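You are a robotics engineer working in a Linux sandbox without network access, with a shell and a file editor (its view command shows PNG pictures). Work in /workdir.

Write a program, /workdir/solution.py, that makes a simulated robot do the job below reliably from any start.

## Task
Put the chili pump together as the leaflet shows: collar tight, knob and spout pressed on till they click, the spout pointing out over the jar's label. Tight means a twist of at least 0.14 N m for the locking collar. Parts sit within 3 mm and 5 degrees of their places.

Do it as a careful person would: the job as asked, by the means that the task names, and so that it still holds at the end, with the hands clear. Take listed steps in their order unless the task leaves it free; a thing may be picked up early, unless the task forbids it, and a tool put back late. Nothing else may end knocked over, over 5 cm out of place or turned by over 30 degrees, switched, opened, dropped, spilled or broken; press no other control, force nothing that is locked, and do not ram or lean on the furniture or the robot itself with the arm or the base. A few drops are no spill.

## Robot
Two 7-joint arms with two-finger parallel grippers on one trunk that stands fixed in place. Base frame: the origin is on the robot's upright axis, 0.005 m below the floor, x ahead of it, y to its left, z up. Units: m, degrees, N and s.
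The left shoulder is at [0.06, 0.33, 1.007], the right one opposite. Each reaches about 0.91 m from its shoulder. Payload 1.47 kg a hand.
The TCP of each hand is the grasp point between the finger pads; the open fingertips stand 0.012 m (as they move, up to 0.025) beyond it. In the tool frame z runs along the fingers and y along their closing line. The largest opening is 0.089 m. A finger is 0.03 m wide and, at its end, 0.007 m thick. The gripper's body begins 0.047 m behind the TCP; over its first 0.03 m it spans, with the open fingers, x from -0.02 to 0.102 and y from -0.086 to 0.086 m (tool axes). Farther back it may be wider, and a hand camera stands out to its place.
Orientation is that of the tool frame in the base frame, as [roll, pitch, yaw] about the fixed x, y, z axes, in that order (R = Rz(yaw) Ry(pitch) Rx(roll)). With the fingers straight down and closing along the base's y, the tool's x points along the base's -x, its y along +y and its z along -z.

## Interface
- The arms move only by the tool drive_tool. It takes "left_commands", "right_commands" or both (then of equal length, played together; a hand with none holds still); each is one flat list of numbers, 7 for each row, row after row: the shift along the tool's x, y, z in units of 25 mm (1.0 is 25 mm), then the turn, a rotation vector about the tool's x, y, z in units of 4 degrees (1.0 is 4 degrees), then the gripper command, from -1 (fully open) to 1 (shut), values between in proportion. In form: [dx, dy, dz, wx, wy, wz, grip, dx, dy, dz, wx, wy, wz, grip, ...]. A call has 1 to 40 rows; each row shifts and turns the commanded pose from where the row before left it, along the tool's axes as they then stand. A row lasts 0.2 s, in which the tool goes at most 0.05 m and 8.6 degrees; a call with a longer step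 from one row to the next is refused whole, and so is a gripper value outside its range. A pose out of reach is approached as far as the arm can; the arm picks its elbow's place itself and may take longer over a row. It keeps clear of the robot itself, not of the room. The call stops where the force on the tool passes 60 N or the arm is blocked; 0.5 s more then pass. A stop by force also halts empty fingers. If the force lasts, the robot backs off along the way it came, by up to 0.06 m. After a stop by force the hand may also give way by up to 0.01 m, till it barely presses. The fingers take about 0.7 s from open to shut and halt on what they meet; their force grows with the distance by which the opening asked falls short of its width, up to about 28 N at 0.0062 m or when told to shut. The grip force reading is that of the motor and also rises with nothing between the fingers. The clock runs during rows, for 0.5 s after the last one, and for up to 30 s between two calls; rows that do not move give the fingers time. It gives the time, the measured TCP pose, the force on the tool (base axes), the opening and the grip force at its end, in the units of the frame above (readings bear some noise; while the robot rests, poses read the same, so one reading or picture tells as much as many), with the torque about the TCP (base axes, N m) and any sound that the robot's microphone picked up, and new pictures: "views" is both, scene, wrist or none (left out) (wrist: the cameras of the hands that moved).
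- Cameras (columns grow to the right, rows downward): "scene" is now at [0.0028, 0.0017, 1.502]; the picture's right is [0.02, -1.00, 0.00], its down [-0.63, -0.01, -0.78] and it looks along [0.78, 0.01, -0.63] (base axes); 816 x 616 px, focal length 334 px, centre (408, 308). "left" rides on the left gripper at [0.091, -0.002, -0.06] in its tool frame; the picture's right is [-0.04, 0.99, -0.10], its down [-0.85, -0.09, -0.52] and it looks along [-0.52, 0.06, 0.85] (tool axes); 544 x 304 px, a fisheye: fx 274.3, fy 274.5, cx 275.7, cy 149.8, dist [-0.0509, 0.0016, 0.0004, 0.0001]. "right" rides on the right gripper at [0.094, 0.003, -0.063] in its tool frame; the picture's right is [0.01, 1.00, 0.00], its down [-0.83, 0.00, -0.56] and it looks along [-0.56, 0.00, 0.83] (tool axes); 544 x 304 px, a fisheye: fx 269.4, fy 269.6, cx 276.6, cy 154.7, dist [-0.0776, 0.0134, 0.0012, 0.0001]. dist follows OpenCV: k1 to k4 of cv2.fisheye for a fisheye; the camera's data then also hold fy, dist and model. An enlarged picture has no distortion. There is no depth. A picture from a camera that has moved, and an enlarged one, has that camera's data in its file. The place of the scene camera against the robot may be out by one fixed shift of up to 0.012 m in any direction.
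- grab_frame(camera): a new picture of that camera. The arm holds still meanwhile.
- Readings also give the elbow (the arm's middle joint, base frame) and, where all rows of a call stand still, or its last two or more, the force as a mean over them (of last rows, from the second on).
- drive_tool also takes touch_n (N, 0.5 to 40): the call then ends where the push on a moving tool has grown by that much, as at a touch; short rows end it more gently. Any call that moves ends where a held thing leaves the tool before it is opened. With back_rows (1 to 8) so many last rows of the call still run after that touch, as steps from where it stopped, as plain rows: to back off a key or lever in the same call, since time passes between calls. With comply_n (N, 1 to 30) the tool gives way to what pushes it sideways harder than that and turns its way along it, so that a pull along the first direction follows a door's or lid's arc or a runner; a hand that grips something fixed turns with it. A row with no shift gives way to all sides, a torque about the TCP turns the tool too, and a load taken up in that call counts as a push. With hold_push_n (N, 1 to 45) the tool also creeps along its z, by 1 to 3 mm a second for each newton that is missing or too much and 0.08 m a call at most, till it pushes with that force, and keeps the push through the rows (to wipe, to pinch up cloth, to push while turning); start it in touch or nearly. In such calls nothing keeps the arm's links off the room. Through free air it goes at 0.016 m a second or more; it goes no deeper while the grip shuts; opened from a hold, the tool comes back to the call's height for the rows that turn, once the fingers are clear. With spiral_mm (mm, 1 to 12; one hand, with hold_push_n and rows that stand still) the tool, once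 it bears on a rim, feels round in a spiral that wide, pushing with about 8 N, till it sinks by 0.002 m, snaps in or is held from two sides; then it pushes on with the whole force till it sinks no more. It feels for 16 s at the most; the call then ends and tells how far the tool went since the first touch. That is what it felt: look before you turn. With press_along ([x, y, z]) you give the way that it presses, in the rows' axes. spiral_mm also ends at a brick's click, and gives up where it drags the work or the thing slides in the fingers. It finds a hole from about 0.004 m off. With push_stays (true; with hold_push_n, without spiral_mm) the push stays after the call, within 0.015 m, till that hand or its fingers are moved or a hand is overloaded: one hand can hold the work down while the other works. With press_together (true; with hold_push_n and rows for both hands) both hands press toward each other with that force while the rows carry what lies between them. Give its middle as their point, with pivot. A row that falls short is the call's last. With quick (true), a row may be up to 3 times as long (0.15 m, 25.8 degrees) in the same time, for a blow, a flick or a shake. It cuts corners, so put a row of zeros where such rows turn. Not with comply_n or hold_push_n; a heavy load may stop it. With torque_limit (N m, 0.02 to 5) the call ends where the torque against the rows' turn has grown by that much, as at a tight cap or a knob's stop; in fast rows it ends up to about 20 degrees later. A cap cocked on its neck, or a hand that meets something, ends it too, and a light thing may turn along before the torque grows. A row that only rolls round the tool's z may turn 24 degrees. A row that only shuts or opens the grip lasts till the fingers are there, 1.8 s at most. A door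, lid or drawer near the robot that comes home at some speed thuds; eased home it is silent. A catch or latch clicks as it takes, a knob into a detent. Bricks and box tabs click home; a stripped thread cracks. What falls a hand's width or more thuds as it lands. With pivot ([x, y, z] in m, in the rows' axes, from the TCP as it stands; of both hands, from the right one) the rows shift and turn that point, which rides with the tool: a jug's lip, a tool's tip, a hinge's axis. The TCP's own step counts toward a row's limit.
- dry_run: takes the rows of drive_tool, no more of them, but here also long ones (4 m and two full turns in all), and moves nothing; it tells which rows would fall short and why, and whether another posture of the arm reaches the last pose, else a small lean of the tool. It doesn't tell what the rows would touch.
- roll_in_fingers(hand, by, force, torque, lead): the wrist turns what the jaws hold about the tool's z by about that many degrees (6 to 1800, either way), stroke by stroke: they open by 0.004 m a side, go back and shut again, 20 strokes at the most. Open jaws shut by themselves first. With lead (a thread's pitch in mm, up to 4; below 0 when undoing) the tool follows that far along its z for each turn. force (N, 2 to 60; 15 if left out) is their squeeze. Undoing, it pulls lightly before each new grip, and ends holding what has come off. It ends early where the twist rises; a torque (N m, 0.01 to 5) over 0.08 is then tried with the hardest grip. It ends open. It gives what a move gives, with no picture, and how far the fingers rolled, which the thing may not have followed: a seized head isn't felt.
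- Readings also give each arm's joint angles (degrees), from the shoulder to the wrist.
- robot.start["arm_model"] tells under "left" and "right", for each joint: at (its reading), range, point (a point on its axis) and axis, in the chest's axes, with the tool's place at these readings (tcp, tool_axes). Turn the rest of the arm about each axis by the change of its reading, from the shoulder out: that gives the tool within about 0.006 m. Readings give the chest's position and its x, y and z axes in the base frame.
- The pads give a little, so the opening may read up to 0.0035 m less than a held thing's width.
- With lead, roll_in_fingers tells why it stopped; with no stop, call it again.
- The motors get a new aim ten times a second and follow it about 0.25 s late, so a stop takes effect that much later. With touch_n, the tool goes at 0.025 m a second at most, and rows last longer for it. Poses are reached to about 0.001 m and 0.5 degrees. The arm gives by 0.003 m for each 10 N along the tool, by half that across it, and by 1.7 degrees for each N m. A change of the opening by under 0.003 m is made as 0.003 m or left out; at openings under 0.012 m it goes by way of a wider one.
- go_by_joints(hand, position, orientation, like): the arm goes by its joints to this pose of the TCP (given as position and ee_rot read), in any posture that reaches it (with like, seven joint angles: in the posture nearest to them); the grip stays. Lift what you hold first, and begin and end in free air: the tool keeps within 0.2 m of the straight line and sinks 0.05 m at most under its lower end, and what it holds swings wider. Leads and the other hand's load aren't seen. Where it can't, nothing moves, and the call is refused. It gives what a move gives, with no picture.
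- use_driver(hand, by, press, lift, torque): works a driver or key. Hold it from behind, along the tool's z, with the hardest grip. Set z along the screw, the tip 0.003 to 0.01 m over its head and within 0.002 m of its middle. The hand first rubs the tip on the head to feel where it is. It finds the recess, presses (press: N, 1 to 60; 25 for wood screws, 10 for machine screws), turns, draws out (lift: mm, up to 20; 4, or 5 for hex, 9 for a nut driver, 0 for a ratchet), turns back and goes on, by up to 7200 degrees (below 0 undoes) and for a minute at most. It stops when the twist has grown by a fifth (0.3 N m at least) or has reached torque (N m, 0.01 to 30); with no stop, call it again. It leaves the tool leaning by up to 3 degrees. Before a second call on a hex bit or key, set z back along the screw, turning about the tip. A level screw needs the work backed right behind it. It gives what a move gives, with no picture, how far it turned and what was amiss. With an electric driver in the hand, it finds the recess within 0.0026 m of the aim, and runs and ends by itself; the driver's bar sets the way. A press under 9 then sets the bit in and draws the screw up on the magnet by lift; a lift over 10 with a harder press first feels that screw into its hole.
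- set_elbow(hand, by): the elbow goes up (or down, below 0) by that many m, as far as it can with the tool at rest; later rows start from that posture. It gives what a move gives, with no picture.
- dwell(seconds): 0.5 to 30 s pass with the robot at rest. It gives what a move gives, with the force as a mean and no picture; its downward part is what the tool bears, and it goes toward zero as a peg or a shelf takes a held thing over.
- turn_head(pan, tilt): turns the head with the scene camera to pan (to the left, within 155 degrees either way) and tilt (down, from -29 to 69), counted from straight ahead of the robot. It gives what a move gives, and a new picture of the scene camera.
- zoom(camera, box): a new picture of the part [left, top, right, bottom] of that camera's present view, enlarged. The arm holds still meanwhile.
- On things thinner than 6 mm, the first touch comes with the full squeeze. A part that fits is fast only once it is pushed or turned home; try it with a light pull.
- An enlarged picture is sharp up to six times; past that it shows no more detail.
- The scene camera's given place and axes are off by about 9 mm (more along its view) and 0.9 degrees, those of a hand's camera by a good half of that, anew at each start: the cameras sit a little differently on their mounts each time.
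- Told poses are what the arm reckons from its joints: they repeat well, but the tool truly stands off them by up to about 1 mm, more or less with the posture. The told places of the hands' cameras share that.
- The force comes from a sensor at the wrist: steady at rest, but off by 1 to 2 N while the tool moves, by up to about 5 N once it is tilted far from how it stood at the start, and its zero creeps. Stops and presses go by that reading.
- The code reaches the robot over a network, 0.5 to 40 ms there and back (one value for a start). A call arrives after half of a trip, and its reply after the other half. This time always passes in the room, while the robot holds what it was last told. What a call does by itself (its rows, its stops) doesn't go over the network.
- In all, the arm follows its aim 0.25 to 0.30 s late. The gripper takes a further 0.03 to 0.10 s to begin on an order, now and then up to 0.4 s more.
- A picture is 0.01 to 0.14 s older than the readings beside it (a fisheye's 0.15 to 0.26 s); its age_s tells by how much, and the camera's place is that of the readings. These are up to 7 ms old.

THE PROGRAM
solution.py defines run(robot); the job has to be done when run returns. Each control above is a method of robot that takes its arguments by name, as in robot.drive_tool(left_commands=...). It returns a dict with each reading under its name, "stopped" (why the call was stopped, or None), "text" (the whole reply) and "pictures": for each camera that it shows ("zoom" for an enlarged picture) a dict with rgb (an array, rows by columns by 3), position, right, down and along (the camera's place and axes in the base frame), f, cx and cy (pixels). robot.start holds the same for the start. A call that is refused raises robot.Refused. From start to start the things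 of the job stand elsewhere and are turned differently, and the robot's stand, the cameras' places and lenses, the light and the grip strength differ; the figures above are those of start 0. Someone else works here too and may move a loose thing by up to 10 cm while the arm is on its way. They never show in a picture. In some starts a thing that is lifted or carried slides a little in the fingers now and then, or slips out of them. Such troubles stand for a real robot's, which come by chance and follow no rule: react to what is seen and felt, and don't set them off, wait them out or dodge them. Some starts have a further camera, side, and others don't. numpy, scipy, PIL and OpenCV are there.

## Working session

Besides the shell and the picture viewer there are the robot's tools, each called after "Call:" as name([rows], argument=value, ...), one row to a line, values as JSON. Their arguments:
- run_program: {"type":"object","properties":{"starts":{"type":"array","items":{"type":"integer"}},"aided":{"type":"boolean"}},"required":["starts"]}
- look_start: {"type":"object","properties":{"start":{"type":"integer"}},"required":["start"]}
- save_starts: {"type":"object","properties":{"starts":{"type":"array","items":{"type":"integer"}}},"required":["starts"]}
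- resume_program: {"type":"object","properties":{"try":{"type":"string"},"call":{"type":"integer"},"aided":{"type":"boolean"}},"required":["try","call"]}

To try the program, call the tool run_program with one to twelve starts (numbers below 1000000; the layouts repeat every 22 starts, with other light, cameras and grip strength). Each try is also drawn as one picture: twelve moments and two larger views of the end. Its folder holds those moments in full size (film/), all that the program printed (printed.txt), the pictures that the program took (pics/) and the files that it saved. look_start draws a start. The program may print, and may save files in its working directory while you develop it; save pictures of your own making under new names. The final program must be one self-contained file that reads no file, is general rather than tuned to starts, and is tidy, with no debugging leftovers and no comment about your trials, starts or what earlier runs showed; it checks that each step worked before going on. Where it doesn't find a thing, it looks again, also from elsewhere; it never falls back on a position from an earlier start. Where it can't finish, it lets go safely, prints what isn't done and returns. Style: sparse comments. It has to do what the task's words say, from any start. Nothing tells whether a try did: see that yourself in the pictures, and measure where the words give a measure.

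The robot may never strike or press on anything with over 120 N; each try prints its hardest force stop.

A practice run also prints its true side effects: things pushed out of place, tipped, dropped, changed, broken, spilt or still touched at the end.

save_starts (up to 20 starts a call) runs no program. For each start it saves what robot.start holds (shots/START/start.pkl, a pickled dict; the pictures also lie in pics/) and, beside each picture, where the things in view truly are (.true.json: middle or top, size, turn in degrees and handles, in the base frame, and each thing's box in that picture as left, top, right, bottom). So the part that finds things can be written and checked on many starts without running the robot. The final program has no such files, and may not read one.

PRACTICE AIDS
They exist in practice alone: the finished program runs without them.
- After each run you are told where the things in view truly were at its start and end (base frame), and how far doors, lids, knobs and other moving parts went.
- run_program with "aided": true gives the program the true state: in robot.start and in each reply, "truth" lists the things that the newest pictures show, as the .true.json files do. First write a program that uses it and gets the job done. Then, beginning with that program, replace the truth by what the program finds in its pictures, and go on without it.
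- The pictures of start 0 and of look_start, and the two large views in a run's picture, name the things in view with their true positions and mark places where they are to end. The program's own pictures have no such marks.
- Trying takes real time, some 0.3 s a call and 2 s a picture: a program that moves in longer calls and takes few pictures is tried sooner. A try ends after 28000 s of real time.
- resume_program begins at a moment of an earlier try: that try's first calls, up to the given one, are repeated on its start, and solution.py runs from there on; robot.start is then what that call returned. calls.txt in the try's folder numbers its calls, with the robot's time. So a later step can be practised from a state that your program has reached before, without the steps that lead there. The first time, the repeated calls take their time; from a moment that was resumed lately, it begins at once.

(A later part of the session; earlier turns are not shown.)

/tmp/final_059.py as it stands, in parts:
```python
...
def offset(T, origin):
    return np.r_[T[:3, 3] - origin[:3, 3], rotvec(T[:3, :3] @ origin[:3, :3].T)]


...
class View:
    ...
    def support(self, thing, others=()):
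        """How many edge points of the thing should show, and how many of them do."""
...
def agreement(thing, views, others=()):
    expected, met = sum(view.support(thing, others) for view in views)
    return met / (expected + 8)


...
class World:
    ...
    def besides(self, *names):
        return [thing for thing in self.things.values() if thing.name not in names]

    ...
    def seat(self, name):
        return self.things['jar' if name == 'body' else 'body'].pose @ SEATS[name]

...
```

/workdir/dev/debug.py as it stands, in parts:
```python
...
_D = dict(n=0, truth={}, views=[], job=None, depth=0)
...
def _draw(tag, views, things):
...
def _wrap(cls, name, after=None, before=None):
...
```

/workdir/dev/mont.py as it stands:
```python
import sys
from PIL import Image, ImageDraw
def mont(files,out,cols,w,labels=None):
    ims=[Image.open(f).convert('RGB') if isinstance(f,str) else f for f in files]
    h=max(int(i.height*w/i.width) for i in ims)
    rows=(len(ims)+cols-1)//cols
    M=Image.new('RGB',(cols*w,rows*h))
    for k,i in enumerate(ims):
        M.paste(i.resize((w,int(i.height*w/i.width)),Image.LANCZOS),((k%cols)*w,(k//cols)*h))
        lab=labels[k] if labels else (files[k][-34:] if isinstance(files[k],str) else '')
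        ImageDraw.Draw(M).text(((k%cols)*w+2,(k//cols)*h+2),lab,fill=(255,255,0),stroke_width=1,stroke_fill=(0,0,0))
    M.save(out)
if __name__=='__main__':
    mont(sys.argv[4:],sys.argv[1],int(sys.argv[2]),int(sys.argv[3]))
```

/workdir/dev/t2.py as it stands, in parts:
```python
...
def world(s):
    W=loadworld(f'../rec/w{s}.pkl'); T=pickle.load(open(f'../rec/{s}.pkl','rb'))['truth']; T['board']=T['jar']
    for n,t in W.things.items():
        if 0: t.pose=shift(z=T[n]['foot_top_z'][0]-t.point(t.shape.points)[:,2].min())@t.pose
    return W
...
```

```bash
cd /workdir && cat src/i_eyes.py && cat dev/debug.py && cat dev/mk.sh
```

```text
# ---------------------------------------------------------------- finding things

SURE, LIKELY = 0.58, 0.45  # shares of a thing's edges that must show
CLOSING_IN = (0.0055, 0.003, 0.0015, 0.0008, 0.0005)
LEANS = spins(range(0, 360, 30)) @ turn('y', 12) @ spins(range(0, -360, -30))
LETTERS = np.array(list(itertools.product(np.linspace(-0.032, 0.032, 33), [-0.0705], np.linspace(0.067, 0.081, 4))))


def rests(name, oddness=0):
    """The ways in which a thing may be tilted as it lies: the usual ones (0), also rarer ones (1), or any (2)."""
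    usual = ON_ITS_SIDE if name == 'spout' else [np.eye(4)]
    if not oddness or name not in ORDER:
        return usual
    if oddness == 2:
        return [turn('y', tilt) @ spin for tilt in range(10, 180, 20)
                for spin in spins(np.linspace(0, 360, 1 if name in ROUND else round(18 * np.sin(np.radians(tilt))), endpoint=False))]
    if name == 'spout':
        return usual + [np.eye(4)] + [turn('y', b) @ turn('z', a) for a in (-20, 20) for b in (-115, -80, 80, 115)]
    if name == 'body':
        return usual + [turn(axis, s * a) for axis in 'xy' for s in (-1, 1) for a in (20, 42, 62, 80)]
    return usual + [turn('y', a) for a in ((25, 75, 90, 105) if name == 'plunger' else (22, 90, 160, 180))]


def doubt_of(name):
    return (0.006, 0.006, 0.004, *(10 if name in ORDER else 0.3,) * 2, 8)


def trial(thing, views, others, reaches):
    """Fits a guess without keeping any change to the cameras; tells how well it shows."""
    stands = [view.camera.pose for view in views]
    fit([thing], views, reaches, others)
    score = agreement(thing, views, others)
    for view, stand in zip(views, stands):
        view.camera.pose = stand
    return score


class Eyes:
    def __init__(self, rig, world):
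        self.rig, self.world = rig, world
        self.whites = {}
        self.backdrop, self.first_seen = [], {}  # views and places from before anything was moved

    def calibrate_hand(self, arm):
        """Finds how a hand's camera truly sits, from how it sees its own fingers."""
        rig, views = self.rig, []
        camera, mount = Thing(arm.name, None, np.eye(4), (0.006,) * 3 + (0.4,) * 3), rig.mounts[arm.name]
        for width, sides in ((0.02, [0]), (0.055, [-1, 1]), (OPEN, [-1, 1])):
            rig.grip(arm, width)
            width, tool = rig.width(arm), rig.tool(arm)
            for side in sides:
                view = rig.zoom(arm.name, apply(tool, (0, side * (width / 2 + 0.004), fingertip(width) - 0.016)), 0.034)
                if view:
                    view.told, view.camera, view.screens = mount, camera, []
                    view.marks = [Thing('fingers', finger_outline(width), np.eye(4))]
                    views.append(view)
        camera.pose = shift(*-best_shift([(view, view.marks[0]) for view in views], 0.02, 0.00125) @ mount[:3, :3])
        fit([], views, (0.0015, 0.001, 0.0006, 0.0004, 0.0003))
        if np.mean([agreement(view.marks[0], [view]) for view in views]) < LIKELY:
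            return False
        rig.corrections[arm.name] = camera.pose
        return True

    def blue_patches(self):
        """Where the board may lie. Its known size tells how far away it is."""
        view = self.rig.overview()
        width, height = view.size
        white = np.median(view.rgb[height // 4:height // 2, width // 3:2 * width // 3].reshape(-1, 3), axis=0)
        for least in (1.25, 1.4, 1.12, 1.6, 1, 1.9):
            blue = cv2.morphologyEx(np.uint8(colours(view, white)['blue'] > least), cv2.MORPH_OPEN, np.ones((3, 3)))
            _, labels, stats, _ = cv2.connectedComponentsWithStats(blue)
            for label in 1 + np.argsort(-stats[1:, cv2.CC_STAT_AREA])[:8]:
                flat = view.on_level(np.argwhere(labels == label)[:, ::-1], view.eye[2] - 1) - view.eye
                centre, sides, yaw = cv2.minAreaRect(flat[:, :2].astype(np.float32))
                toward = np.r_[centre, -1] * 2 * BOARD_HALF[0] / max(*sides, 1e-6)
                if 0.55 * max(sides) < min(sides) < 0.9 * max(sides) and 0.6 < norm(toward) < 1.4:
                    yield shift(*view.eye + toward - BOARD_TOP * UP) @ turn('z', yaw + 90 * (sides[1] > sides[0]))

    def find_board(self):
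        """The board also tells how high the table is."""
        best = (LIKELY, None)
        for T in self.blue_patches():
            views = [self.rig.zoom('scene', T[:3, 3], 0.2)]
            for spin in spins((0, 180)):
                board = Thing('board', SHAPES['board'], T @ spin, (0.03, 0.03, 0.03, 0.1, 0.1, 8))
                best = max(best, (trial(board, views, (), (0.015, 0.008, 0.004, 0.002, 0.001)), board), key=lambda guess: guess[0])
        if best[1]:
            self.world.things['board'] = best[1]
        return bool(best[1])

    def find_table(self):
        """The table begins at the strongest straight edge before the board, and goes on as far as its plain colour."""
        world, view, board = self.world, self.rig.overview(), self.world.things['board']
        spots = np.stack(np.meshgrid(np.arange(0.2, 1.2, 0.004), np.arange(-1.1, 1.1, 0.004), [board.at[2]]), -1)[:, :, 0]
        pixels = view.project(spots)[0]
        above, seen = view.sample(view.blurred(1.2), pixels), view.holds(pixels)
        for screen in view.screens:
            seen[seen] = ~screen.hides(spots[seen], view.eye, 0.01)
        near, edges = seen & (norm(spots - board.at) < 0.5), []
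        brightening = np.gradient(above.sum(-1), axis=1)[near]
        for axes in spins(np.arange(-40, 40, 0.5))[:, :2, :2]:
            steps, depths = np.histogram((spots[near] - board.at)[:, :2] @ axes[:, 0], 50, (-0.45, -0.05), weights=brightening)
            edges.append((steps.max(), board.at[:2] + depths[steps.argmax() + 1] * axes[:, 0], axes))
        _, origin, axes = max(edges, key=lambda edge: edge[0])
        depth, side = np.moveaxis((spots[..., :2] - origin) @ axes, -1, 0)
        rough = cv2.morphologyEx(above, cv2.MORPH_GRADIENT, np.ones((3, 3))).max(-1)
        plain = seen & (depth > 0) & (rough < 3 + 2 * np.percentile(rough[near & (depth > 0)], 30))
        count, labels = cv2.connectedComponents(cv2.morphologyEx(plain.astype(np.uint8), cv2.MORPH_OPEN, np.ones((5, 5))))
        top = labels == 1 + np.bincount(labels[near], minlength=2)[1:].argmax()
        colour = above[top].mean(0)
        ahead = (np.abs(spots[..., :2] @ axes[:, 1]) < 0.48) & (np.abs(depth - 0.25) < 0.25)  # no wall cuts through the robot
        for patch in (labels == label for label in range(1, count)):
            if patch.sum() > 400 and (ahead[patch].any() or depth[patch].min() < 0.05 and angle(above[patch].mean(0), colour) < 3):
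                top |= patch
        top |= ahead | (norm(spots - board.at) < 0.35)
        world.set_table([origin + axes @ (d, s) for d in (0, depth[top].max()) for s in (side[top].min(), side[top].max())])

    def match_cameras(self, more=()):
        """Brings the cameras, above all the head's, into line with each other, by what they see now and in more views."""
        rig, world = self.rig, self.world
        board, things = world.things['board'], world.besides('leaflet')
        views = rig.shoot(world.focus, 0.26)
        scene, *hands = views
        cameras = {view.camera.name: view.camera for view in views}
        error = best_shift([(view, board) for view in hands], 0.056, 0.004) if len(things) == 1 else np.zeros(3)
        for thing in things:
            thing.pose, thing.doubt = shift(*error) @ thing.pose, (0.02,) * 3 + doubt_of(thing.name)[3:]
        scene.camera.pose, scene.camera.doubt = inv(scene.told) @ shift(*error) @ scene.pose, (0.012,) * 3 + (2,) * 3
        for view in hands:
            view.camera.doubt = (0.00003,) * 3 + (0.3 if more else 0.04,) * 3
            view.camera.hinge = inv(view.told) @ rig.pads(rig.named[view.camera.name])
        for view in more:
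            view.camera = cameras.get(view.camera.name, view.camera)
        fit(things, [*views, *more], (0.008, 0.005, 0.003, 0.002, 0.0015, 0.001))
        if agreement(board, hands, things) < 0.35:
            return False
        rig.corrections.update({name: camera.pose for name, camera in cameras.items()})
        self.find_table()
        for view in views:
            pixels = view.project(view.visible(world.ground(board.at, 0.5, 0.02), things))[0]
            self.whites[view.camera.name] = np.median(view.sample(view.rgb, pixels), axis=0)
        return True

    def tint(self, thing, views):
        """How far the knob is red and the collar dark where they are thought to be."""
        colour = {'knob': 'red', 'collar': 'dark'}.get(thing.name)
        if not colour:
            return 1
        points = thing.point(thing.shape.middle + 0.6 * (thing.shape.points - thing.shape.middle))
        seen = []
        for view in views:
            pixels = view.project(view.visible(points, self.world.besides(thing.name)))[0]
            seen += list(view.sample(np.float32(colours(view, self.whites.get(view.camera.name, 128))[colour]), pixels) > 1.27)
        return min(1, 2 * np.sum(seen) / (len(seen) + 1))

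    def remember(self):
        self.backdrop = [view for y in (-0.45, 0.45, 0) for view in self.rig.shoot(self.world.focus + (0, y, 0), 0.26)]
        self.first_seen = {name: thing.middle for name, thing in self.world.things.items() if name in ORDER}

    def earlier(self, view):
        """The view as it was before anything was moved; blank where that is not known."""
        old = copy.copy(view)
        old.rgb, old.blurs = np.full_like(view.rgb, 128), {}
        points = view.eye + 0.6 * view.rays(np.indices(view.size).T)
        for kept in self.backdrop:
            if norm(kept.eye - view.eye) < 0.004:
                pixels = kept.project(points)[0]
                np.copyto(old.rgb, kept.sample(kept.rgb, pixels), where=kept.holds(pixels)[..., None])
        return old

    def believe(self, thing, views):
        """How well a guess shows, less if it is sunk, afloat, mostly hidden, or made of edges that were always there."""
        others = self.world.besides(thing.name)
        solid = [other for other in others if other.name in ('jar', 'body', 'board', 'leaflet', *self.world.fitted)]
        amiss = abs(self.world.clearance(thing.point(thing.shape.points), solid).min())
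        shown = sum(min(len(view.trace(thing, others)[0]) / len(thing.shape.edges), 0.55) for view in views)
        score = agreement(thing, views, others)
        if norm(self.first_seen.get(thing.name, thing.middle) - thing.middle) > 0.02:
            score -= 0.6 * max(agreement(thing, self.backdrop, others) - 0.15, 0)
        return score * self.tint(thing, views) * np.clip(1.5 - amiss / 0.012, 0, 1) * min(shown / 0.7, 1)

    def best_guess(self, name, views, oddness, centre, radius, height=None):
        world, best, step = self.world, (0, None), search_step(SHAPES[name])
        spots, lift = world.ground(centre, radius, step), 0.4 * SHAPES[name].radius * UP
        if height is not None:
            spots[:, 2] = height
        for view in views:
            in_sight = view.visible(spots + lift, world.besides(name, 'board') if height is None else ()) - lift
            earlier = oddness and name in self.first_seen and self.earlier(view)
            for T in search(view, name, rests(name, oddness), in_sight, earlier, 8 * max(oddness, 1)):
                thing = Thing(name, SHAPES[name], T, doubt_of(name))
                trial(thing, views, world.besides(name), step * np.array([1.5, 1, 0.5, 0.25]))
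                best = max(best, (self.believe(thing, views), thing), key=lambda guess: guess[0])
            if best[0] > SURE:
                break
        return best

    def close_views(self, thing):
        return self.rig.shoot(thing.middle, max(0.05, 1.15 * thing.shape.radius))

    def check(self, thing, views):
        """Refines a thing's pose in close views; tells how well it shows."""
        others = self.world.besides(thing.name)
        thing.doubt, thing.hinge = doubt_of(thing.name), None
        fit([thing], views, CLOSING_IN, others)
        score = agreement(thing, views, others)
        if thing.name in ORDER[1:] and 0.4 < score < 0.72:  # one end may lie on something
            foot = shift(*thing.middle[:2], thing.point(thing.shape.points)[:, 2].min())
            for T in [foot @ resting(thing.shape, lean @ thing.pose) for lean in (*LEANS[::2], *LEANS @ LEANS)]:
                guess = Thing(thing.name, thing.shape, T, thing.doubt)
                better = trial(guess, views, others, CLOSING_IN)
                if better > score + 0.04:
                    score, thing.pose = better, guess.pose
        if thing.name in ('collar', 'knob') and thing.middle[2] < self.world.level + 0.15:
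            over = make(thing.name, thing.pose @ shift(z=2 * thing.shape.halves[0, 2]) @ DOWN)
            if sum(view.support(over, others) - view.support(thing, others) for view in views) @ (-0.5, 1) > 0:
                thing.pose = over.pose  # only the holes tell which way up it lies
        if angle(thing.pose[:3, 2], UP) < 2:
            thing.pose = shift(*thing.middle) @ pose(levelled(thing.pose)[:3, :3]) @ shift(*-thing.shape.middle)
        return score * self.tint(thing, views)

    def confirm(self, name):
        """Whether a thing is still where it was last seen."""
        thing = copy.copy(self.world.things.get(name))
        if thing and self.check(thing, self.close_views(thing)) > SURE:
            self.world.things[name] = thing
            return True
        return False

    def gauge(self, name):
        """Whether a part is seen in its place, at any depth, or cocked where it enters."""
        world, seat = self.world, self.world.seat(name)
        _, high, _, yaw = world.misfit(name)
        poses = [shift(z=z) @ seat @ turn('z', yaw) for z in (np.clip(high, 0, ENTRY[name]), *np.arange(0, ENTRY[name], 0.005))]
        poses += [poses[-1] @ shift(z=0.002) @ lean for lean in LEANS]
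        guesses = [Thing(name, SHAPES[name], T, (0.0008, 0.0008, 0.004, 4, 4, 8)) for T in poses]
        views = self.rig.shoot(guesses[-1].middle, 0.085)
        scores = [trial(guess, views, world.besides(), CLOSING_IN) - 0.004 * angle(T[:3, 2], UP) for guess, T in zip(guesses, poses)]
        if max(scores) > SURE:
            world.things[name] = guesses[np.argmax(scores)]
        return max(scores) > SURE

    def compare(self, part, height):
        """Judges a part and what it goes into in the same pictures; gives them if the latter shows well."""
        world = self.world
        base = copy.copy(world.things['jar' if part.name == 'body' else 'body'])
        base.doubt, base.hinge = doubt_of('jar'), None
        views = self.rig.shoot(apply(world.seat(part.name), UP * height), 0.14 if part.name == 'body' else 0.085)
        fit([part, base], views, CLOSING_IN, world.besides(base.name, part.name))
        if agreement(base, views, world.besides()) > LIKELY:
            world.things[base.name] = base
            world.reseat()
            return views

    def judge(self, thing):
        views = self.close_views(thing)
        self.check(thing, views)
        return self.believe(thing, views), thing

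    def seek(self, name, centre, radius, oddness, height=None):
        """Searches fresh pictures around a point; gives the score and the best guess."""
        score, thing = self.best_guess(name, self.rig.shoot(centre, radius), oddness, centre, 1.4 * radius, height)
        return self.judge(thing) if score > 0.33 else (0, None)

    def read_label(self):
        """Turns the jar's frame so that its -y side is the lettered one; tells whether that could be seen."""
        jar, votes = self.world.things['jar'], 0
        for view, side in itertools.product(self.close_views(jar), (1, -1)):
            points = view.visible(jar.point(LETTERS * [1, side, 1]), self.world.besides())
            if len(points) > len(LETTERS) / 2:
                a, b = (view.sample(view.blurred(1.2), view.project(points + step * jar.pose[:3, 0])[0]) for step in (-0.002, 0.002))
                stripes = np.median(np.abs(a - b)[:, 1] / (a + b)[:, 1])
                facing = unit(view.eye - points.mean(0)) @ jar.pose[:3, 1] * -side
                votes += side * max(facing - 0.15, 0) * min(stripes / 0.014 - 1, 2)
        if votes < 0:
            jar.pose = jar.pose @ turn('z', 180)
        return abs(votes) > 0.15


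# ======== dev hooks
import time as _t, pickle as _p, traceback as _tb
np.set_printoptions(precision=4, suppress=True, linewidth=170)
_D = dict(n=0, truth={}, views=[], job=None, depth=0)
def _log(*a):
    with open('log.txt', 'a') as f: print(f"{_D['job'].rig.state['time_s']:6.1f}" if _D['job'] else '', ' ' * _D['depth'], *a, file=f)
def _pz(T): return f"{T[:3,3].round(4)} lean {angle(T[:3,2],UP):.1f}@{heading(T[:3,2]):.0f} x@{heading(T[:3,0]):.1f}"
_call = Rig.call
def call(self, control, **k):
    r = _call(self, control, **k)
    for t in r.get('truth') or []: _D['truth'][t['name'].split()[-1]] = t
    if control not in ('zoom', 'grab_frame'):
        h = k.get('hand') or ('left' if 'left_commands' in k else 'right')
        extra = [l.split('; the commanded')[0].replace('the force on the tool changed by as much as was asked', 'TOUCH') for l in r['text'].split('\n') if not l.startswith(('left_', 'right_', 'chest', 'head', 'time_s', 'stops so far', 'truth', 'left joints', 'right joints'))]
        o = {a: b for a, b in k.items() if not a.endswith('commands') and a not in ('pivot', 'press_along', 'position', 'orientation', 'hand')}
        if 'like' in o: o = ('LIKE', np.round(o['like']), r[h + '_joint angles'])
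        if _D['job']:
            a = [a for a in self.arms if a.name == h][0]; c = inside(_D['job'].world.walls, a.chain(np.array([r[h + '_joint angles']]))[0]).min()
            if c < .1: extra.append(f'WALL {c:.3f}')
        _log('.', h[0], len(k.get(h + '_commands', [])) // 7, o or '', r[h + '_position'], r[h + '_ee_rot'], 'F', r[h + '_force'], 'M', r[h + '_torque'], 'w', r[h + '_gripper_width'], *extra)
    return r
Rig.call = call
def _draw(tag, views, things):
    ims = []
    for v in views:
        im = v.rgb.copy()
        for t in things:
            for p in v.trace(t, _D['job'].world.besides())[2]: cv2.circle(im, tuple(int(x) for x in np.round(p * 16)), 14, (0, 255, 0), -1, cv2.LINE_AA, 4)
        ims.append(np.pad(im, ((0, max(0, 616 - im.shape[0])), (0, 0), (0, 0)))[:616])
    _D['n'] += 1
    if ims: cv2.imwrite(f"d{_D['n']:03d}_{tag}.jpg", np.hstack(ims)[..., ::-1], [1, 80])
    return f"d{_D['n']:03d}"
_shoot = Rig.shoot
def shoot(self, *a):
    _D['views'] = _shoot(self, *a); return _D['views']
Rig.shoot = shoot
def _err(t):
    tr = _D['truth'].get(t.name)
    return '' if not tr else f"err {((t.middle - tr['centre']) * 1000).round(1)} true yaw {tr['yaw']} tilt {tr['tilt']}"
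def _wrap(cls, name, after=None, before=None):
    f = getattr(cls, name)
    def g(self, *a, **k):
        if cls is Job: _D['job'] = self if hasattr(self, 'rig') else None
        if before is not False: _log(name, before(self, *a) if before else '')
        _D['depth'] += 1; t0 = _t.process_time()
        try: r = f(self, *a, **k)
        except Trouble as e:
            if not hasattr(e, 'seen'): e.seen = 1; _log('TROUBLE in', name, e)
            raise
        finally: _D['depth'] -= 1
        if after: _log(name, '->', after(self, r, *a), f'{_t.process_time() - t0:.1f}s')
        return r
    setattr(cls, name, g)
def _dump(tag):
    j = _D['job']; w = j.world
    _p.dump(dict(things={n: t.pose for n, t in w.things.items()}, fitted=w.fitted, level=w.level, table=w.table, angles=[j.rig.reading(a,'joint angles') for a in j.rig.arms], tools=[j.rig.tool(a) for a in j.rig.arms],
                 load=j.load and (j.load.arm.name, j.load.name, j.load.grasp, j.load.width)), open(f"w{_D['n']:03d}_{tag}.pkl", 'wb')); return f"w{_D['n']:03d}"
_wrap(Eyes, 'calibrate_hand', lambda s, r, arm: (r, (offset(s.rig.corrections[arm.name], np.eye(4)) * [1000, 1000, 1000, 57.3, 57.3, 57.3]).round(2)), False)
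_wrap(Eyes, 'match_cameras', lambda s, r, *a: (r, s.world.level, (offset(s.rig.corrections['scene'], np.eye(4)) * [1000, 1000, 1000, 57.3, 57.3, 57.3]).round(2), list(s.world.things), _draw('survey', _D['views'], s.world.besides())), False)
_wrap(Eyes, 'check', lambda s, r, t, v: f"{t.name} {r:.2f} {_pz(t.pose)} tint {s.tint(t, v):.2f} {_err(t)} {_draw(t.name, _D['views'], [t])}", False)
_wrap(Eyes, 'best_guess', lambda s, r, n, v, odd, *a: f"{n} odd{odd} {a[0].round(2)} h={a[2]} {r[0]:.2f} {r[1] and _err(r[1])} {_keep(s, r, n, v, odd, a)}", False)
_wrap(Eyes, 'seek', lambda s, r, n, *a: f"{r[0]:.2f} old {r[1] and agreement(r[1], s.backdrop, s.world.besides(n)) if s.backdrop else 0}"[:14], False)
def _keep(s, r, n, v, odd, a):
    tr = _D['truth'].get(n)
    if not s.backdrop or not tr or np.abs(tr['centre'] - a[0])[:2].max() > .7 * a[1] or (a[2] is None) != (tr['centre'][2] < s.world.level + .11): return ''
    def pack(v): return dict(rgb=cv2.imencode('.jpg', v.rgb, [1, 97])[1], f=v.f, cx=v.centre[0] + .5, cy=v.centre[1] + .5, pose=v.pose, name=v.camera.name)
    _D['n'] += 1
    _p.dump(dict(views=[pack(x) for x in v], backdrop=[pack(x) for x in s.backdrop], first=s.first_seen, whites=s.whites, args=(n, odd, *a), truth=tr), open(f"k{_D['n']:03d}.pkl", 'wb')); return _dump('seek')
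_wrap(Planner, 'pick', lambda s, r, *a: (r.arm.name, round(r.cost, 2), _pz(r.tools[0]), _pz(r.tools[1])), lambda s, *a: _dump('pick'))
_wrap(Planner, 'place', lambda s, r, *a: (_pz(r[0]), r[1]), lambda s, *a: _dump('place'))
_wrap(Job, 'prepare')
_wrap(Eyes, 'find_board', lambda s, r: (r, r and _pz(s.world.things['board'].pose)), False)
_wrap(Eyes, 'read_label', lambda s, r: (r, _pz(s.world.things['jar'].pose)), False)
_wrap(Eyes, 'gauge', lambda s, r, n: f"{r} {agreement(s.world.things[n], _D['views'], s.world.besides()):.2f} {np.round(s.world.misfit(n), 4)} {_err(s.world.things[n])} {_draw('gauge', _D['views'], [s.world.things[n]])}", False)
_wrap(Job, 'travel', None, lambda s, arm, g, *a: arm.name + ' ' + _pz(g))
_wrap(Job, 'advance', lambda s, r, n: (n, r, np.round(s.world.misfit(n), 4)), lambda s, n: n)
_wrap(Job, 'look_at_load', lambda s, r: f"{agreement(s.world.things[s.load.name], _D['views'], s.world.besides()):.2f} {_pz(s.world.things[s.load.name].pose)} {_err(s.world.things[s.load.name])} {_draw('load', _D['views'], [s.world.things[s.load.name]])}", False)
_wrap(Job, 'align', lambda s, r, *a: f"{r is not None and _pz(r)} {_draw('align', _D['views'], [s.world.things[n] for n in {s.load.name, 'body'}])}")
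_wrap(Job, 'sink', lambda s, r, h: (r, round((s.rig.tool(s.load.arm) - h)[2, 3], 4)))
_wrap(Job, 'stroke', lambda s, r, *a: (r[0].name, _pz(r[1]), r[3]), False)
for _n in ('bear', 'draw_near', 'straddle', 'snap', 'tighten', 'press', 'let_go', 'set_down', 'peek'): _wrap(Job, _n)
_wrap(Planner, 'way_back')
_way = Planner.way
def way(self, arm, angles, start, goal, points, things, *a):
    try: return _way(self, arm, angles, start, goal, points, things, *a)
    except Trouble:
        _log('NOWAY', _dump('way')); _p.dump((arm.name, angles, start, goal, points, [t.name for t in things], a), open(f"y{_D['n']:03d}.pkl", 'wb')); raise
Planner.way = way
#!/bin/bash
cd /workdir; if [ "$1" = final ]; then cat src/*.py > solution.py; else cat src/*.py dev/debug.py $@ dev/tail.py > solution.py; fi; python -m py_compile solution.py; wc -l solution.py
```

```bash
cd /workdir && ls -d runs/060* && d=$(ls -d runs/060*215*) && ls $d && ls $d/pics | tail -20 && tail -20 $d/calls.txt | cut -c1-200; cat $d/printed.txt
```

```text
runs/060_start212
runs/060_start213
runs/060_start214
runs/060_start215
runs/060_start216
runs/060_start217
runs/060_start218
runs/060_start219
runs/060_start220
runs/060_start221
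calls.txt
film
film.png
pics
printed.txt
solution.py
713_zoom.json
713_zoom.png
715_zoom.json
715_zoom.png
716_zoom.json
716_zoom.png
717_zoom.json
717_zoom.png
718_zoom.json
718_zoom.png
719_zoom.json
719_zoom.png
720_zoom.json
720_zoom.png
721_zoom.json
721_zoom.png
722_zoom.json
722_zoom.png
723_zoom.json
723_zoom.png
656 876.8 s drive_tool
657 878.0 s drive_tool
658 880.0 s drive_tool
659 880.0 s zoom
660 880.0 s zoom
661 880.1 s zoom
662 887.6 s drive_tool
663 889.0 s drive_tool
664 889.1 s zoom
665 889.1 s zoom
666 889.2 s zoom
667 889.3 s zoom
668 889.4 s zoom
669 889.5 s zoom
670 889.6 s zoom
671 889.7 s zoom
672 889.7 s zoom
673 889.9 s zoom
674 890.0 s zoom
675 890.0 s zoom
Not done: spout.
```

```bash
cd /workdir && d=runs/060_start215 && python dev/mont.py view/m215.png 3 520 $d/pics/718_zoom.png $d/pics/719_zoom.png $d/pics/720_zoom.png $d/pics/721_zoom.png $d/pics/722_zoom.png $d/pics/723_zoom.png && ls -la view/m215.png && cmp solution.py /tmp/final_059.py && echo same
```

```text
-rw-r--r-- 1 agent agent 1979212 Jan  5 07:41 view/m215.png
same
```

```bash
cd /workdir && cat src/c_fit.py && sed -n 1,200p src/f_world.py
```

```text
# ---------------------------------------------------------------- fitting shapes to pictures

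class View:
    """A picture without distortion. The camera's pose is reckoned from where it is told to be, and may be refined."""

    def __init__(self, picture, told, camera):
        self.rgb = np.ascontiguousarray(picture['rgb'])
        self.f = picture['f']
        self.centre = np.array([picture['cx'], picture['cy']]) - 0.5
        self.size = np.array(self.rgb.shape[1::-1])
        self.told, self.camera = told, camera
        self.screens = []  # the robot's own parts that may be in the way
        self.marks = []  # things whose place is known for sure
        self.blurs = {}

    @property
    def pose(self):
        return self.told @ self.camera.pose

    @property
    def eye(self):
        return self.pose[:3, 3]

    def blurred(self, sigma):
        if sigma not in self.blurs:
            self.blurs[sigma] = cv2.GaussianBlur(np.sqrt(self.rgb.astype(np.float32) + 10) * 22, (0, 0), sigma)
        return self.blurs[sigma]

    def project(self, points):
        p = (np.asarray(points) - self.eye) @ self.pose[:3, :3]
        depth = np.maximum(p[..., 2], 1e-4)
        return p[..., :2] / depth[..., None] * self.f + self.centre, depth

    def rays(self, pixels):
        flat = (np.asarray(pixels) - self.centre) / self.f
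        return np.concatenate([flat, np.ones_like(flat[..., :1])], -1) @ self.pose[:3, :3].T

    def on_level(self, pixels, z):
        rays = self.rays(pixels)
        return self.eye + rays * ((z - self.eye[2]) / np.minimum(rays[..., 2], -1e-3))[..., None]

    def holds(self, pixels, margin=3):
        return ((pixels > margin) & (pixels < self.size - 1 - margin)).all(-1)

    def sample(self, image, pixels):
        count = pixels.size // 2
        maps = np.resize(pixels.astype(np.float32), (count // 256 + 1, 256, 2))
        got = cv2.remap(image, maps, None, cv2.INTER_LINEAR, borderMode=cv2.BORDER_REPLICATE)
        return got.reshape(-1, *image.shape[2:])[:count].reshape(pixels.shape[:-1] + image.shape[2:])

    def visible(self, points, things):
        points = points[self.holds(self.project(points)[0])]
        for thing in [*things, *self.screens]:
            points = points[~thing.hides(points, self.eye, -0.0002)]
        return points

    def trace(self, thing, others=()):
        """The thing's visible edge points: their numbers, places, pixels, picture normals and depths."""
        eye = apply(inv(thing.pose), self.eye)
        local = thing.shape.outline(eye)
        points = thing.point(local)
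        pixels, depth = self.project(points)
        along = self.project(points + 1e-4 * thing.shape.edges[:, 3:6] @ thing.pose[:3, :3].T)[0] - pixels
        keep = np.flatnonzero(self.holds(pixels) & (norm(along) > 0.25e-4 * self.f / depth))
        keep = keep[~thing.shape.hides(local[keep], eye, -0.0003)]
        for other in [*others, *self.screens]:
            if other.name != thing.name and len(keep):
                keep = keep[~other.hides(points[keep], self.eye, -0.0002)]
        return keep, points[keep], pixels[keep], unit(along[keep])[:, ::-1] * [1, -1], depth[keep]

    def edges_near(self, pixels, normals, reach):
        """The four strongest edges that cross each normal within reach: offsets (pixels) and strengths."""
        step = 1 if reach < 16 else 2 if reach < 48 else 4
        ticks = np.arange(-int(reach / step) - 3, int(reach / step) + 4) * step
        along = normals[:, None, None, ::-1] * [1, -1] * (np.arange(-2, 3) * 1.5 * step)[:, None, None]
        grid = pixels[:, None, None] + along + normals[:, None, None] * ticks[:, None]
        strip = self.sample(self.blurred(0.7 * step), grid)
        across = norm(strip[:, :, 2:].mean(1) - strip[:, :, :-2].mean(1))
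        askew = norm(strip[:, 3:, 1:-1].mean(1) - strip[:, :2, 1:-1].mean(1)) / 2.25
        left, mid, right = across[:, :-2], across[:, 1:-1], across[:, 2:]
        strength = mid ** 2 / (mid ** 2 + 8 ** 2) * (1 + mid / (mid + 60)) / 1.5
        strength *= (mid > left) & (mid >= right) & (mid > 3)
        strength *= np.exp(-(askew[:, 1:-1] / (0.45 * mid + 0.5)) ** 2)
        place = ticks[2:-2] + step * 0.5 * (right - left) / np.maximum(2 * mid - left - right, 1e-6)
        best = np.argsort(-strength, axis=1)[:, :4]
        strength = np.take_along_axis(strength, best, 1)
        return np.take_along_axis(place, best, 1) * (strength > 0), strength

    def support(self, thing, others=()):
        """How many edge points of the thing should show, and how many of them do."""
        _, _, pixels, normals, depth = self.trace(thing, others)
        if not len(pixels):
            return np.zeros(2)
        tolerance = 0.8 + 0.0004 * self.f / np.median(depth)
        place, strength = self.edges_near(pixels, normals, tolerance + 2)
        return np.array([len(pixels), np.minimum((strength * (np.abs(place) < tolerance)).max(1) / 0.35, 1).sum()])


def agreement(thing, views, others=()):
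    expected, met = sum(view.support(thing, others) for view in views)
    return met / (expected + 8)


def fit(things, views, reaches=(0.008, 0.004, 0.002, 0.001), others=()):
    """Moves things and cameras, as far as their doubts allow, till the outlines lie on the pictures' edges."""
    free = list(things) + list({id(view.camera): view.camera for view in views}.values())
    column = {id(item): 6 * k for k, item in enumerate(free)}
    priors = [item.pose for item in free]
    stiffness = block_diag(*[item.stiffness() for item in free])
    for reach in reaches:
        rows = []
        for view, thing in [(view, thing) for view in views for thing in [*things, *view.marks]]:
            _, points, pixels, normals, depth = view.trace(thing, [*things, *others])
            if len(points) < 6:
                continue
            scale = view.f / np.median(depth)
            place, strength = view.edges_near(pixels, normals, reach * scale + 1.5)
            slant = ((pixels - view.centre) * normals).sum(1) / view.f
            slope = np.c_[normals, -slant] @ view.pose[:3, :3].T * (view.f / depth)[:, None]
            jacobian = np.zeros((len(points), 6 * len(free)))
            for item, at, axes in ((thing, thing.at, np.eye(3)), (view.camera, view.eye, -view.told[:3, :3])):
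                if id(item) in column:
                    k = column[id(item)]
                    jacobian[:, k:k + 6] = np.c_[slope @ axes, np.cross(points - at, slope) @ axes]
            rows.append((jacobian, place, strength, np.full(len(points), scale)))
        if not rows:
            return
        jacobian, place, strength, scale = (np.concatenate(part) for part in zip(*rows))
        drift = np.concatenate([offset(item.pose, prior) for item, prior in zip(free, priors)])
        step = np.zeros_like(drift)
        for share in (0.7, 0.7, 0.5, 0.5, 0.35, 0.35, 0.25, 0.25):
            width = (reach * scale + 1.5) * share
            likely = strength * np.exp(-0.5 * ((place - (jacobian @ step)[:, None]) / width[:, None]) ** 2)
            total = likely.sum(1)
            target = (likely * place).sum(1) / (total + 1e-9)
            weight = total / (total + 0.25) / (2 * width) ** 2
            step = np.linalg.solve(jacobian.T @ (jacobian * weight[:, None]) + stiffness,
                                   jacobian.T @ (weight * target) - stiffness @ drift)
        for k, item in enumerate(free):
            item.pose = nudged(item.pose, step[6 * k:6 * k + 6])


# ---------------------------------------------------------------- what is where

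class Trouble(Exception):
    pass


class NoWay(Trouble):
    pass


class Lost(Trouble):
    pass


def make(name, T):
    return Thing(name, SHAPES[name], T)


def inside(outline, points):
    """How far points lie inside a convex outline, seen from above."""
    return -(points[..., :2] @ outline[:, :2].T + outline[:, 2]).max(-1)


class World:
    def __init__(self):
        self.things = {}
        self.fitted = []  # the parts that sit in their places
        self.table, self.walls = None, np.array([(0, 1, -0.53), (0, -1, -0.53)])

    @property
    def level(self):
        return self.things['board'].at[2] if 'board' in self.things else 0

    @property
    def focus(self):
        """The middle of the work."""
        return np.mean([self.things[name].middle for name in ('board', 'jar') if name in self.things], axis=0)

    @property
    def body_askew(self):
        return angle(self.things['body'].pose[:3, 2], UP) > 2

    def set_table(self, corners):
        """Every edge of the table but the front one may have a wall along it."""
        self.table = ConvexHull(corners).equations
        self.walls = self.table[self.table[:, 2] < 0]

    def besides(self, *names):
        return [thing for thing in self.things.values() if thing.name not in names]

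    def tall(self, *names):
        return [thing for thing in self.besides(*names) if thing.middle[2] + thing.shape.radius > self.level + 0.13]

    def seat(self, name):
        return self.things['jar' if name == 'body' else 'body'].pose @ SEATS[name]

    def socket(self, name):
        return apply(self.seat(name), SOCKET * UP)

    def reseat(self):
        """The jar and the fitted parts go by where the body was seen."""
        for name in self.fitted[1:]:
            self.things[name] = make(name, self.seat(name))
        if self.fitted:
            self.things['jar'] = make('jar', self.things['body'].pose @ inv(SEATS['body']))

    def finished(self):
        """The world as it will be once the pump is together."""
        world = copy.copy(self)
        world.things, world.fitted = dict(self.things, body=make('body', self.seat('body'))), ORDER
        world.reseat()
        return world

    def misfit(self, name):
        """How the part stands against its place: sideways, too high, tilted, turned."""
        T = inv(self.seat(name)) @ self.things[name].pose
        probe = UP * (PLATE_UNDER if name == 'body' else 0.005)
        away = apply(T, probe) - probe
        return norm(away[:2]), away[2], angle(T[:3, 2], UP), 0 if name in ROUND else heading(T[:3, 0])

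    def entered(self, name):
        sideways, high, tilt, yaw = self.misfit(name)
        if name == 'body':
            return sideways < 0.02 and -0.006 < high < 0.03 and abs(yaw) < 30
        return sideways < 0.006 and -0.006 < high < ENTRY[name] - 0.003 and tilt < 20

    def rise(self, name):
        """How far above its place a part has to be brought before it is lowered."""
        return self.misfit(name)[1] + 0.004 if self.entered(name) else ENTRY[name] + 0.016

    def clearance(self, points, things):
        flat = points.reshape(-1, 3)
        free = np.minimum(np.minimum(flat[:, 2] - self.level, inside(self.walls, flat)), 0.05)
        for thing in things:
            near = norm(flat - thing.middle) < thing.shape.radius + 0.05
            free[near] = np.minimum(free[near], thing.distance(flat[near]))
        return free.reshape(points.shape[:-1])

    def hand_clearance(self, tools, points, things):
        margin = np.clip((-points[:, 2] - 0.02) / 6, 0, 0.015)
        return (self.clearance(apply(tools, points), things) - margin).min(-1)

    def forearm_clear(self, arm, tools, things):
        elbow, wrist = arm.posture(tools)[:2]
        points = np.vstack([wrist + share * (elbow - wrist) - 0.03 * UP for share in (0, 0.15, 0.3, 0.45)])
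        clear = inside(self.walls, points) > ARM_RADIUS + 0.01
        for thing in things:
            near = norm(points - thing.middle) < thing.shape.radius + 0.055
            clear[near] &= thing.distance(points[near]) > 0.055
        return clear.reshape(4, -1).all(0)

    def ground(self, centre, radius, step):
        """A grid of spots on the table and on the board."""
        ticks = np.arange(-radius, radius, step)
        spots = np.stack(np.meshgrid(centre[0] + ticks, centre[1] + ticks, [self.level]), -1).reshape(-1, 3)
        spots = spots[inside(self.table, spots) > -0.02]
        spots[:, 2] += BOARD_TOP * (self.past_board(spots) < 0)
        return spots

    def rest_on_table(self, name):
        """A part that lies on the table or the board tells their height better than a look from afar."""
        part, board = self.things[name], self.things['board']
        points = part.point(part.shape.points)
        high = (points[:, 2] - self.level - BOARD_TOP * (self.past_board(points) < -0.004)).min()
        if abs(high) < 0.007:
            board.pose = shift(z=high) @ board.pose

    def past_board(self, spots):
        return (np.abs(apply(inv(self.things['board'].pose), spots)[:, :2]) - BOARD_HALF).max(1)

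    def free_spots(self, name):
        """Flat spots with room for a part, and how much room is to spare at each."""
        footprint = {'body': 0.06, 'spout': 0.052}.get(name, 0.024)
        spots = self.ground(self.things['board'].at, 0.5, 0.015)
        room = np.minimum(inside(self.table, spots) - 0.03, 3 * (np.abs(self.past_board(spots)) - footprint) + footprint)
        for thing, height in itertools.product(self.besides(name, 'board'), (0.01, 0.11)):
            room = np.minimum(room, thing.distance(spots + height * UP) - 0.035 * (name == 'body'))
        for radius, _, x, y in BOARD_PEGS:
            room = np.minimum(room, norm(spots - self.things['board'].point((x, y, BOARD_TOP))) - radius)
        room -= footprint
        return spots[room > 0.015], room[room > 0.015]

    def handy_places(self, name, arms):
        """All turns on a few free spots near both arms, with a cost for being crowded or close to the table's edge."""
        (spots, room), turns = self.free_spots(name), spins(range(0, 360, 15))
        distances = np.array([norm((spots - arm.shoulder)[:, :2]) for arm in arms])
        crowding = 3 * np.maximum(0.045 - room, 0) + np.maximum(0.16 - inside(self.table, spots), 0)
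        wish, places, costs = 0.6 * distances.max(0) + 0.4 * distances.min(0) + crowding, [], []
        while len(places) < 8 and np.isfinite(wish).any():
            best = wish.argmin()
            places.append(shift(*spots[best]) @ turns)
            costs.append(np.full(len(turns), 10 * crowding[best] + (name == 'body')))
            wish[norm(spots - spots[best]) < 0.07] = np.inf
        here = self.things[name].at
        if name == 'body' and inside(self.table, here) > 0.1:  # it is best turned where it is
            places.append(shift(*here[:2], self.level + BOARD_TOP * (self.past_board(here[None])[0] < 0)) @ turns)
            costs.append([0 if self.stands_free(make(name, T)) else np.inf for T in places[-1]])
        return np.array(places), np.array(costs)

    def stands_free(self, part):
        """Whether a part stands clear of other things, and not across the board's edge."""
        points = part.point(part.shape.points)
        past = self.past_board(points[points[:, 2] < part.at[2] + 0.002])
        return (past.max() < 0.012 or past.min() > 0.005) and self.clearance(points + 0.012 * UP, self.besides(part.name)).min() > 0.009
```

View /workdir/view/m215.png

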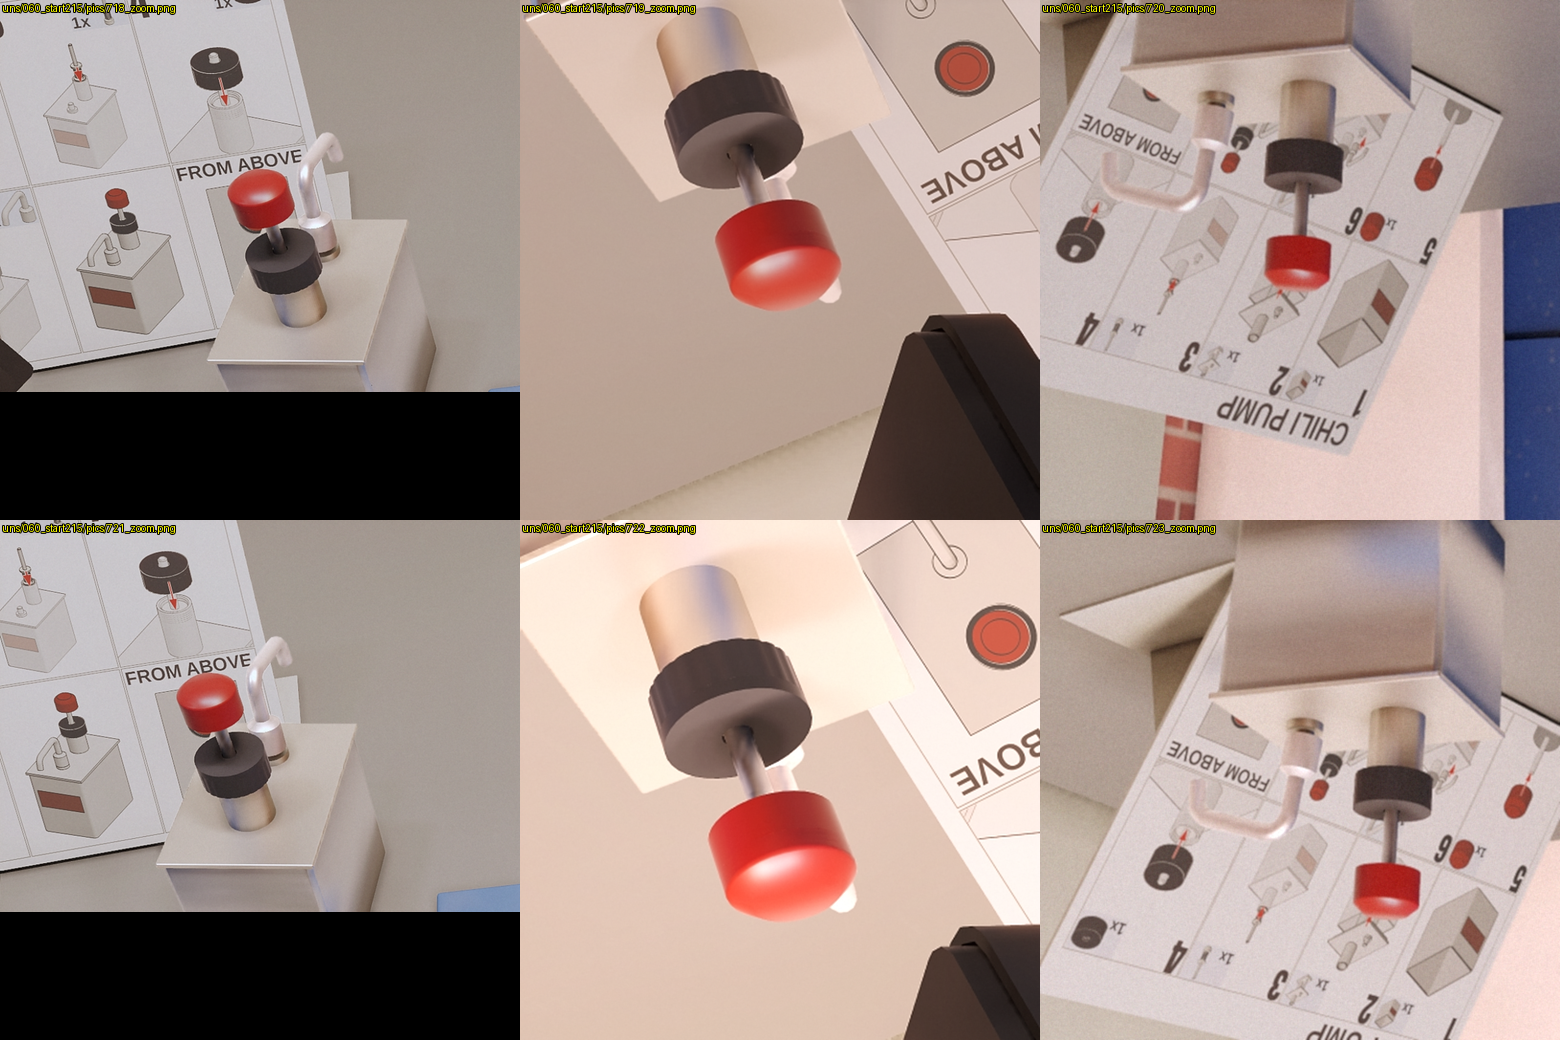

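```bash
cd /workdir
cat > dev/insp.py <<'E'

_wrap(Eyes, 'compare', lambda s, r, p, h: f"{p.name} base {bool(r)} agree {agreement(p, _D['views'], s.world.besides()):.2f} per view {[v.support(p, s.world.besides()).round().tolist() for v in _D['views']]} off {(offset(p.pose, s.world.seat(p.name)) * [1000, 1000, 1000, 57.3, 57.3, 57.3]).round(1)} {_draw('cmp', _D['views'], [p])}", False)
_wrap(Job, 'inspect')
E
cat dev/tail.py; cat dev/v.sh; cat dev/s.sh; dev/mk.sh dev/insp.py
```

```text
_run = run
def run(robot):
    try: _run(robot)
    except Exception as e:
        _log(_tb.format_exc()); print('CRASH', repr(e)[:80])
#!/bin/bash
# v.sh RUN START FROM TO : log lines between two robot times, shortened
awk -v a=$3 -v b=$4 '$1+0>=a && $1+0<=b' /workdir/runs/$1_start$2/log.txt | sed -E "s/ +/ /g; s/stopped in row//; s/\((left|right) hand\)//; s/np.float64//g; s/\('LIKE', array\(([^)]*)\), [^)]*\)/LIKE\1/; s/, /,/g; s/hold_push_n/hp/; s/'//g" | cut -c1-${5:-170}
#!/bin/bash
# s.sh RUN : short summary of each start of that run
for d in $(ls -d /workdir/runs/$1_start* | sort -V); do echo "== $(basename $d) $(tail -1 $d/printed.txt) adv=$(grep -c 'advance ->' $d/log.txt) wall=$(grep -o 'WALL [0-9.]*' $d/log.txt | sort | head -1)"; grep -E "TROUBLE|leant|thud|crack|NOWAY|Error|by force" $d/log.txt | sed -E 's/\. ([lr]) .* w [0-9.]+/\1/; s/  +/ /g' | cut -c1-150 | awk '{k=$0; sub(/^ *[0-9.]+/,"",k); if(c[k]++<2) print}' | head -${2:-8}; done
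2398 solution.py
```

Call:
run_program(starts=[215,221,201])

```text
start 215: the program ran to its end; ended at 828 s after 627 calls; force stops 0; side effects: none; picture: runs/061_start215/film.png
truly, at the start (base frame, m): pump jar middle [0.659, 0.332, 0.799], turned 90.0 degrees; pump body middle [0.614, 0.148, 0.827], turned 148.0 degrees; pump plunger middle [0.664, 0.082, 0.796], turned -83.0 degrees; locking collar middle [0.529, 0.085, 0.756], turned 118.0 degrees; pump spout middle [0.635, 0.003, 0.754], turned 17.0 degrees; pump parts board middle [0.617, 0.094, 0.753], turned -81.0 degrees
truly, at the end (base frame, m): pump jar middle [0.665, 0.333, 0.799], turned 90.0 degrees; pump body middle [0.665, 0.333, 0.834], turned 90.0 degrees; pump plunger middle [0.641, 0.333, 0.915], turned -29.0 degrees; locking collar middle [0.64, 0.333, 0.911], turned 153.0 degrees; plunger knob middle [0.641, 0.333, 0.965], turned 13.0 degrees; pump spout middle [0.73, 0.332, 0.902], turned 90.0 degrees
The pump is put together.

start 221: the program ran to its end; ended at 859 s after 683 calls; force stops 0; side effects: none; picture: runs/061_start221/film.png
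truly, at the start (base frame, m): pump jar middle [0.674, 0.215, 0.797], turned 154.0 degrees; pump body middle [0.695, -0.015, 0.825], turned 93.0 degrees; pump plunger middle [0.691, -0.097, 0.794], turned 169.0 degrees; locking collar middle [0.569, -0.004, 0.754], turned 104.0 degrees; plunger knob middle [0.584, -0.14, 0.756], turned -34.0 degrees; pump spout middle [0.712, -0.252, 0.743], turned 159.0 degrees
truly, at the end (base frame, m): pump jar middle [0.675, 0.215, 0.797], turned 154.0 degrees; pump body middle [0.675, 0.215, 0.832], turned 154.0 degrees; pump plunger middle [0.664, 0.193, 0.913], turned -172.0 degrees; locking collar middle [0.664, 0.193, 0.909], turned 171.0 degrees; plunger knob middle [0.664, 0.193, 0.963], turned 2.0 degrees; pump spout middle [0.703, 0.274, 0.9], turned 154.0 degrees
The pump is put together.

start 201: the program ran to its end; ended at 726 s after 526 calls; force stops 1, the hardest at 60 N; side effects: none; picture: runs/061_start201/film.png
truly, at the start (base frame, m): pump jar middle [0.618, 0.017, 0.803], turned 100.0 degrees; pump body middle [0.59, -0.163, 0.831], turned 68.0 degrees; pump plunger middle [0.618, -0.277, 0.8], turned -96.0 degrees; locking collar middle [0.512, -0.245, 0.76], turned -152.0 degrees; plunger knob middle [0.482, -0.298, 0.762], turned -166.0 degrees; pump spout middle [0.594, -0.413, 0.753], turned -119.0 degrees; pump parts board middle [0.581, -0.245, 0.758], turned -108.0 degrees
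truly, at the end (base frame, m): pump jar middle [0.621, 0.01, 0.803], turned 97.0 degrees; pump body middle [0.621, 0.01, 0.838], turned 97.0 degrees; pump plunger middle [0.596, 0.007, 0.919], turned -60.0 degrees; locking collar middle [0.596, 0.007, 0.915], turned -128.0 degrees; plunger knob middle [0.596, 0.007, 0.969], turned 170.0 degrees; pump spout middle [0.685, 0.018, 0.906], turned 97.0 degrees
The pump is put together.
```

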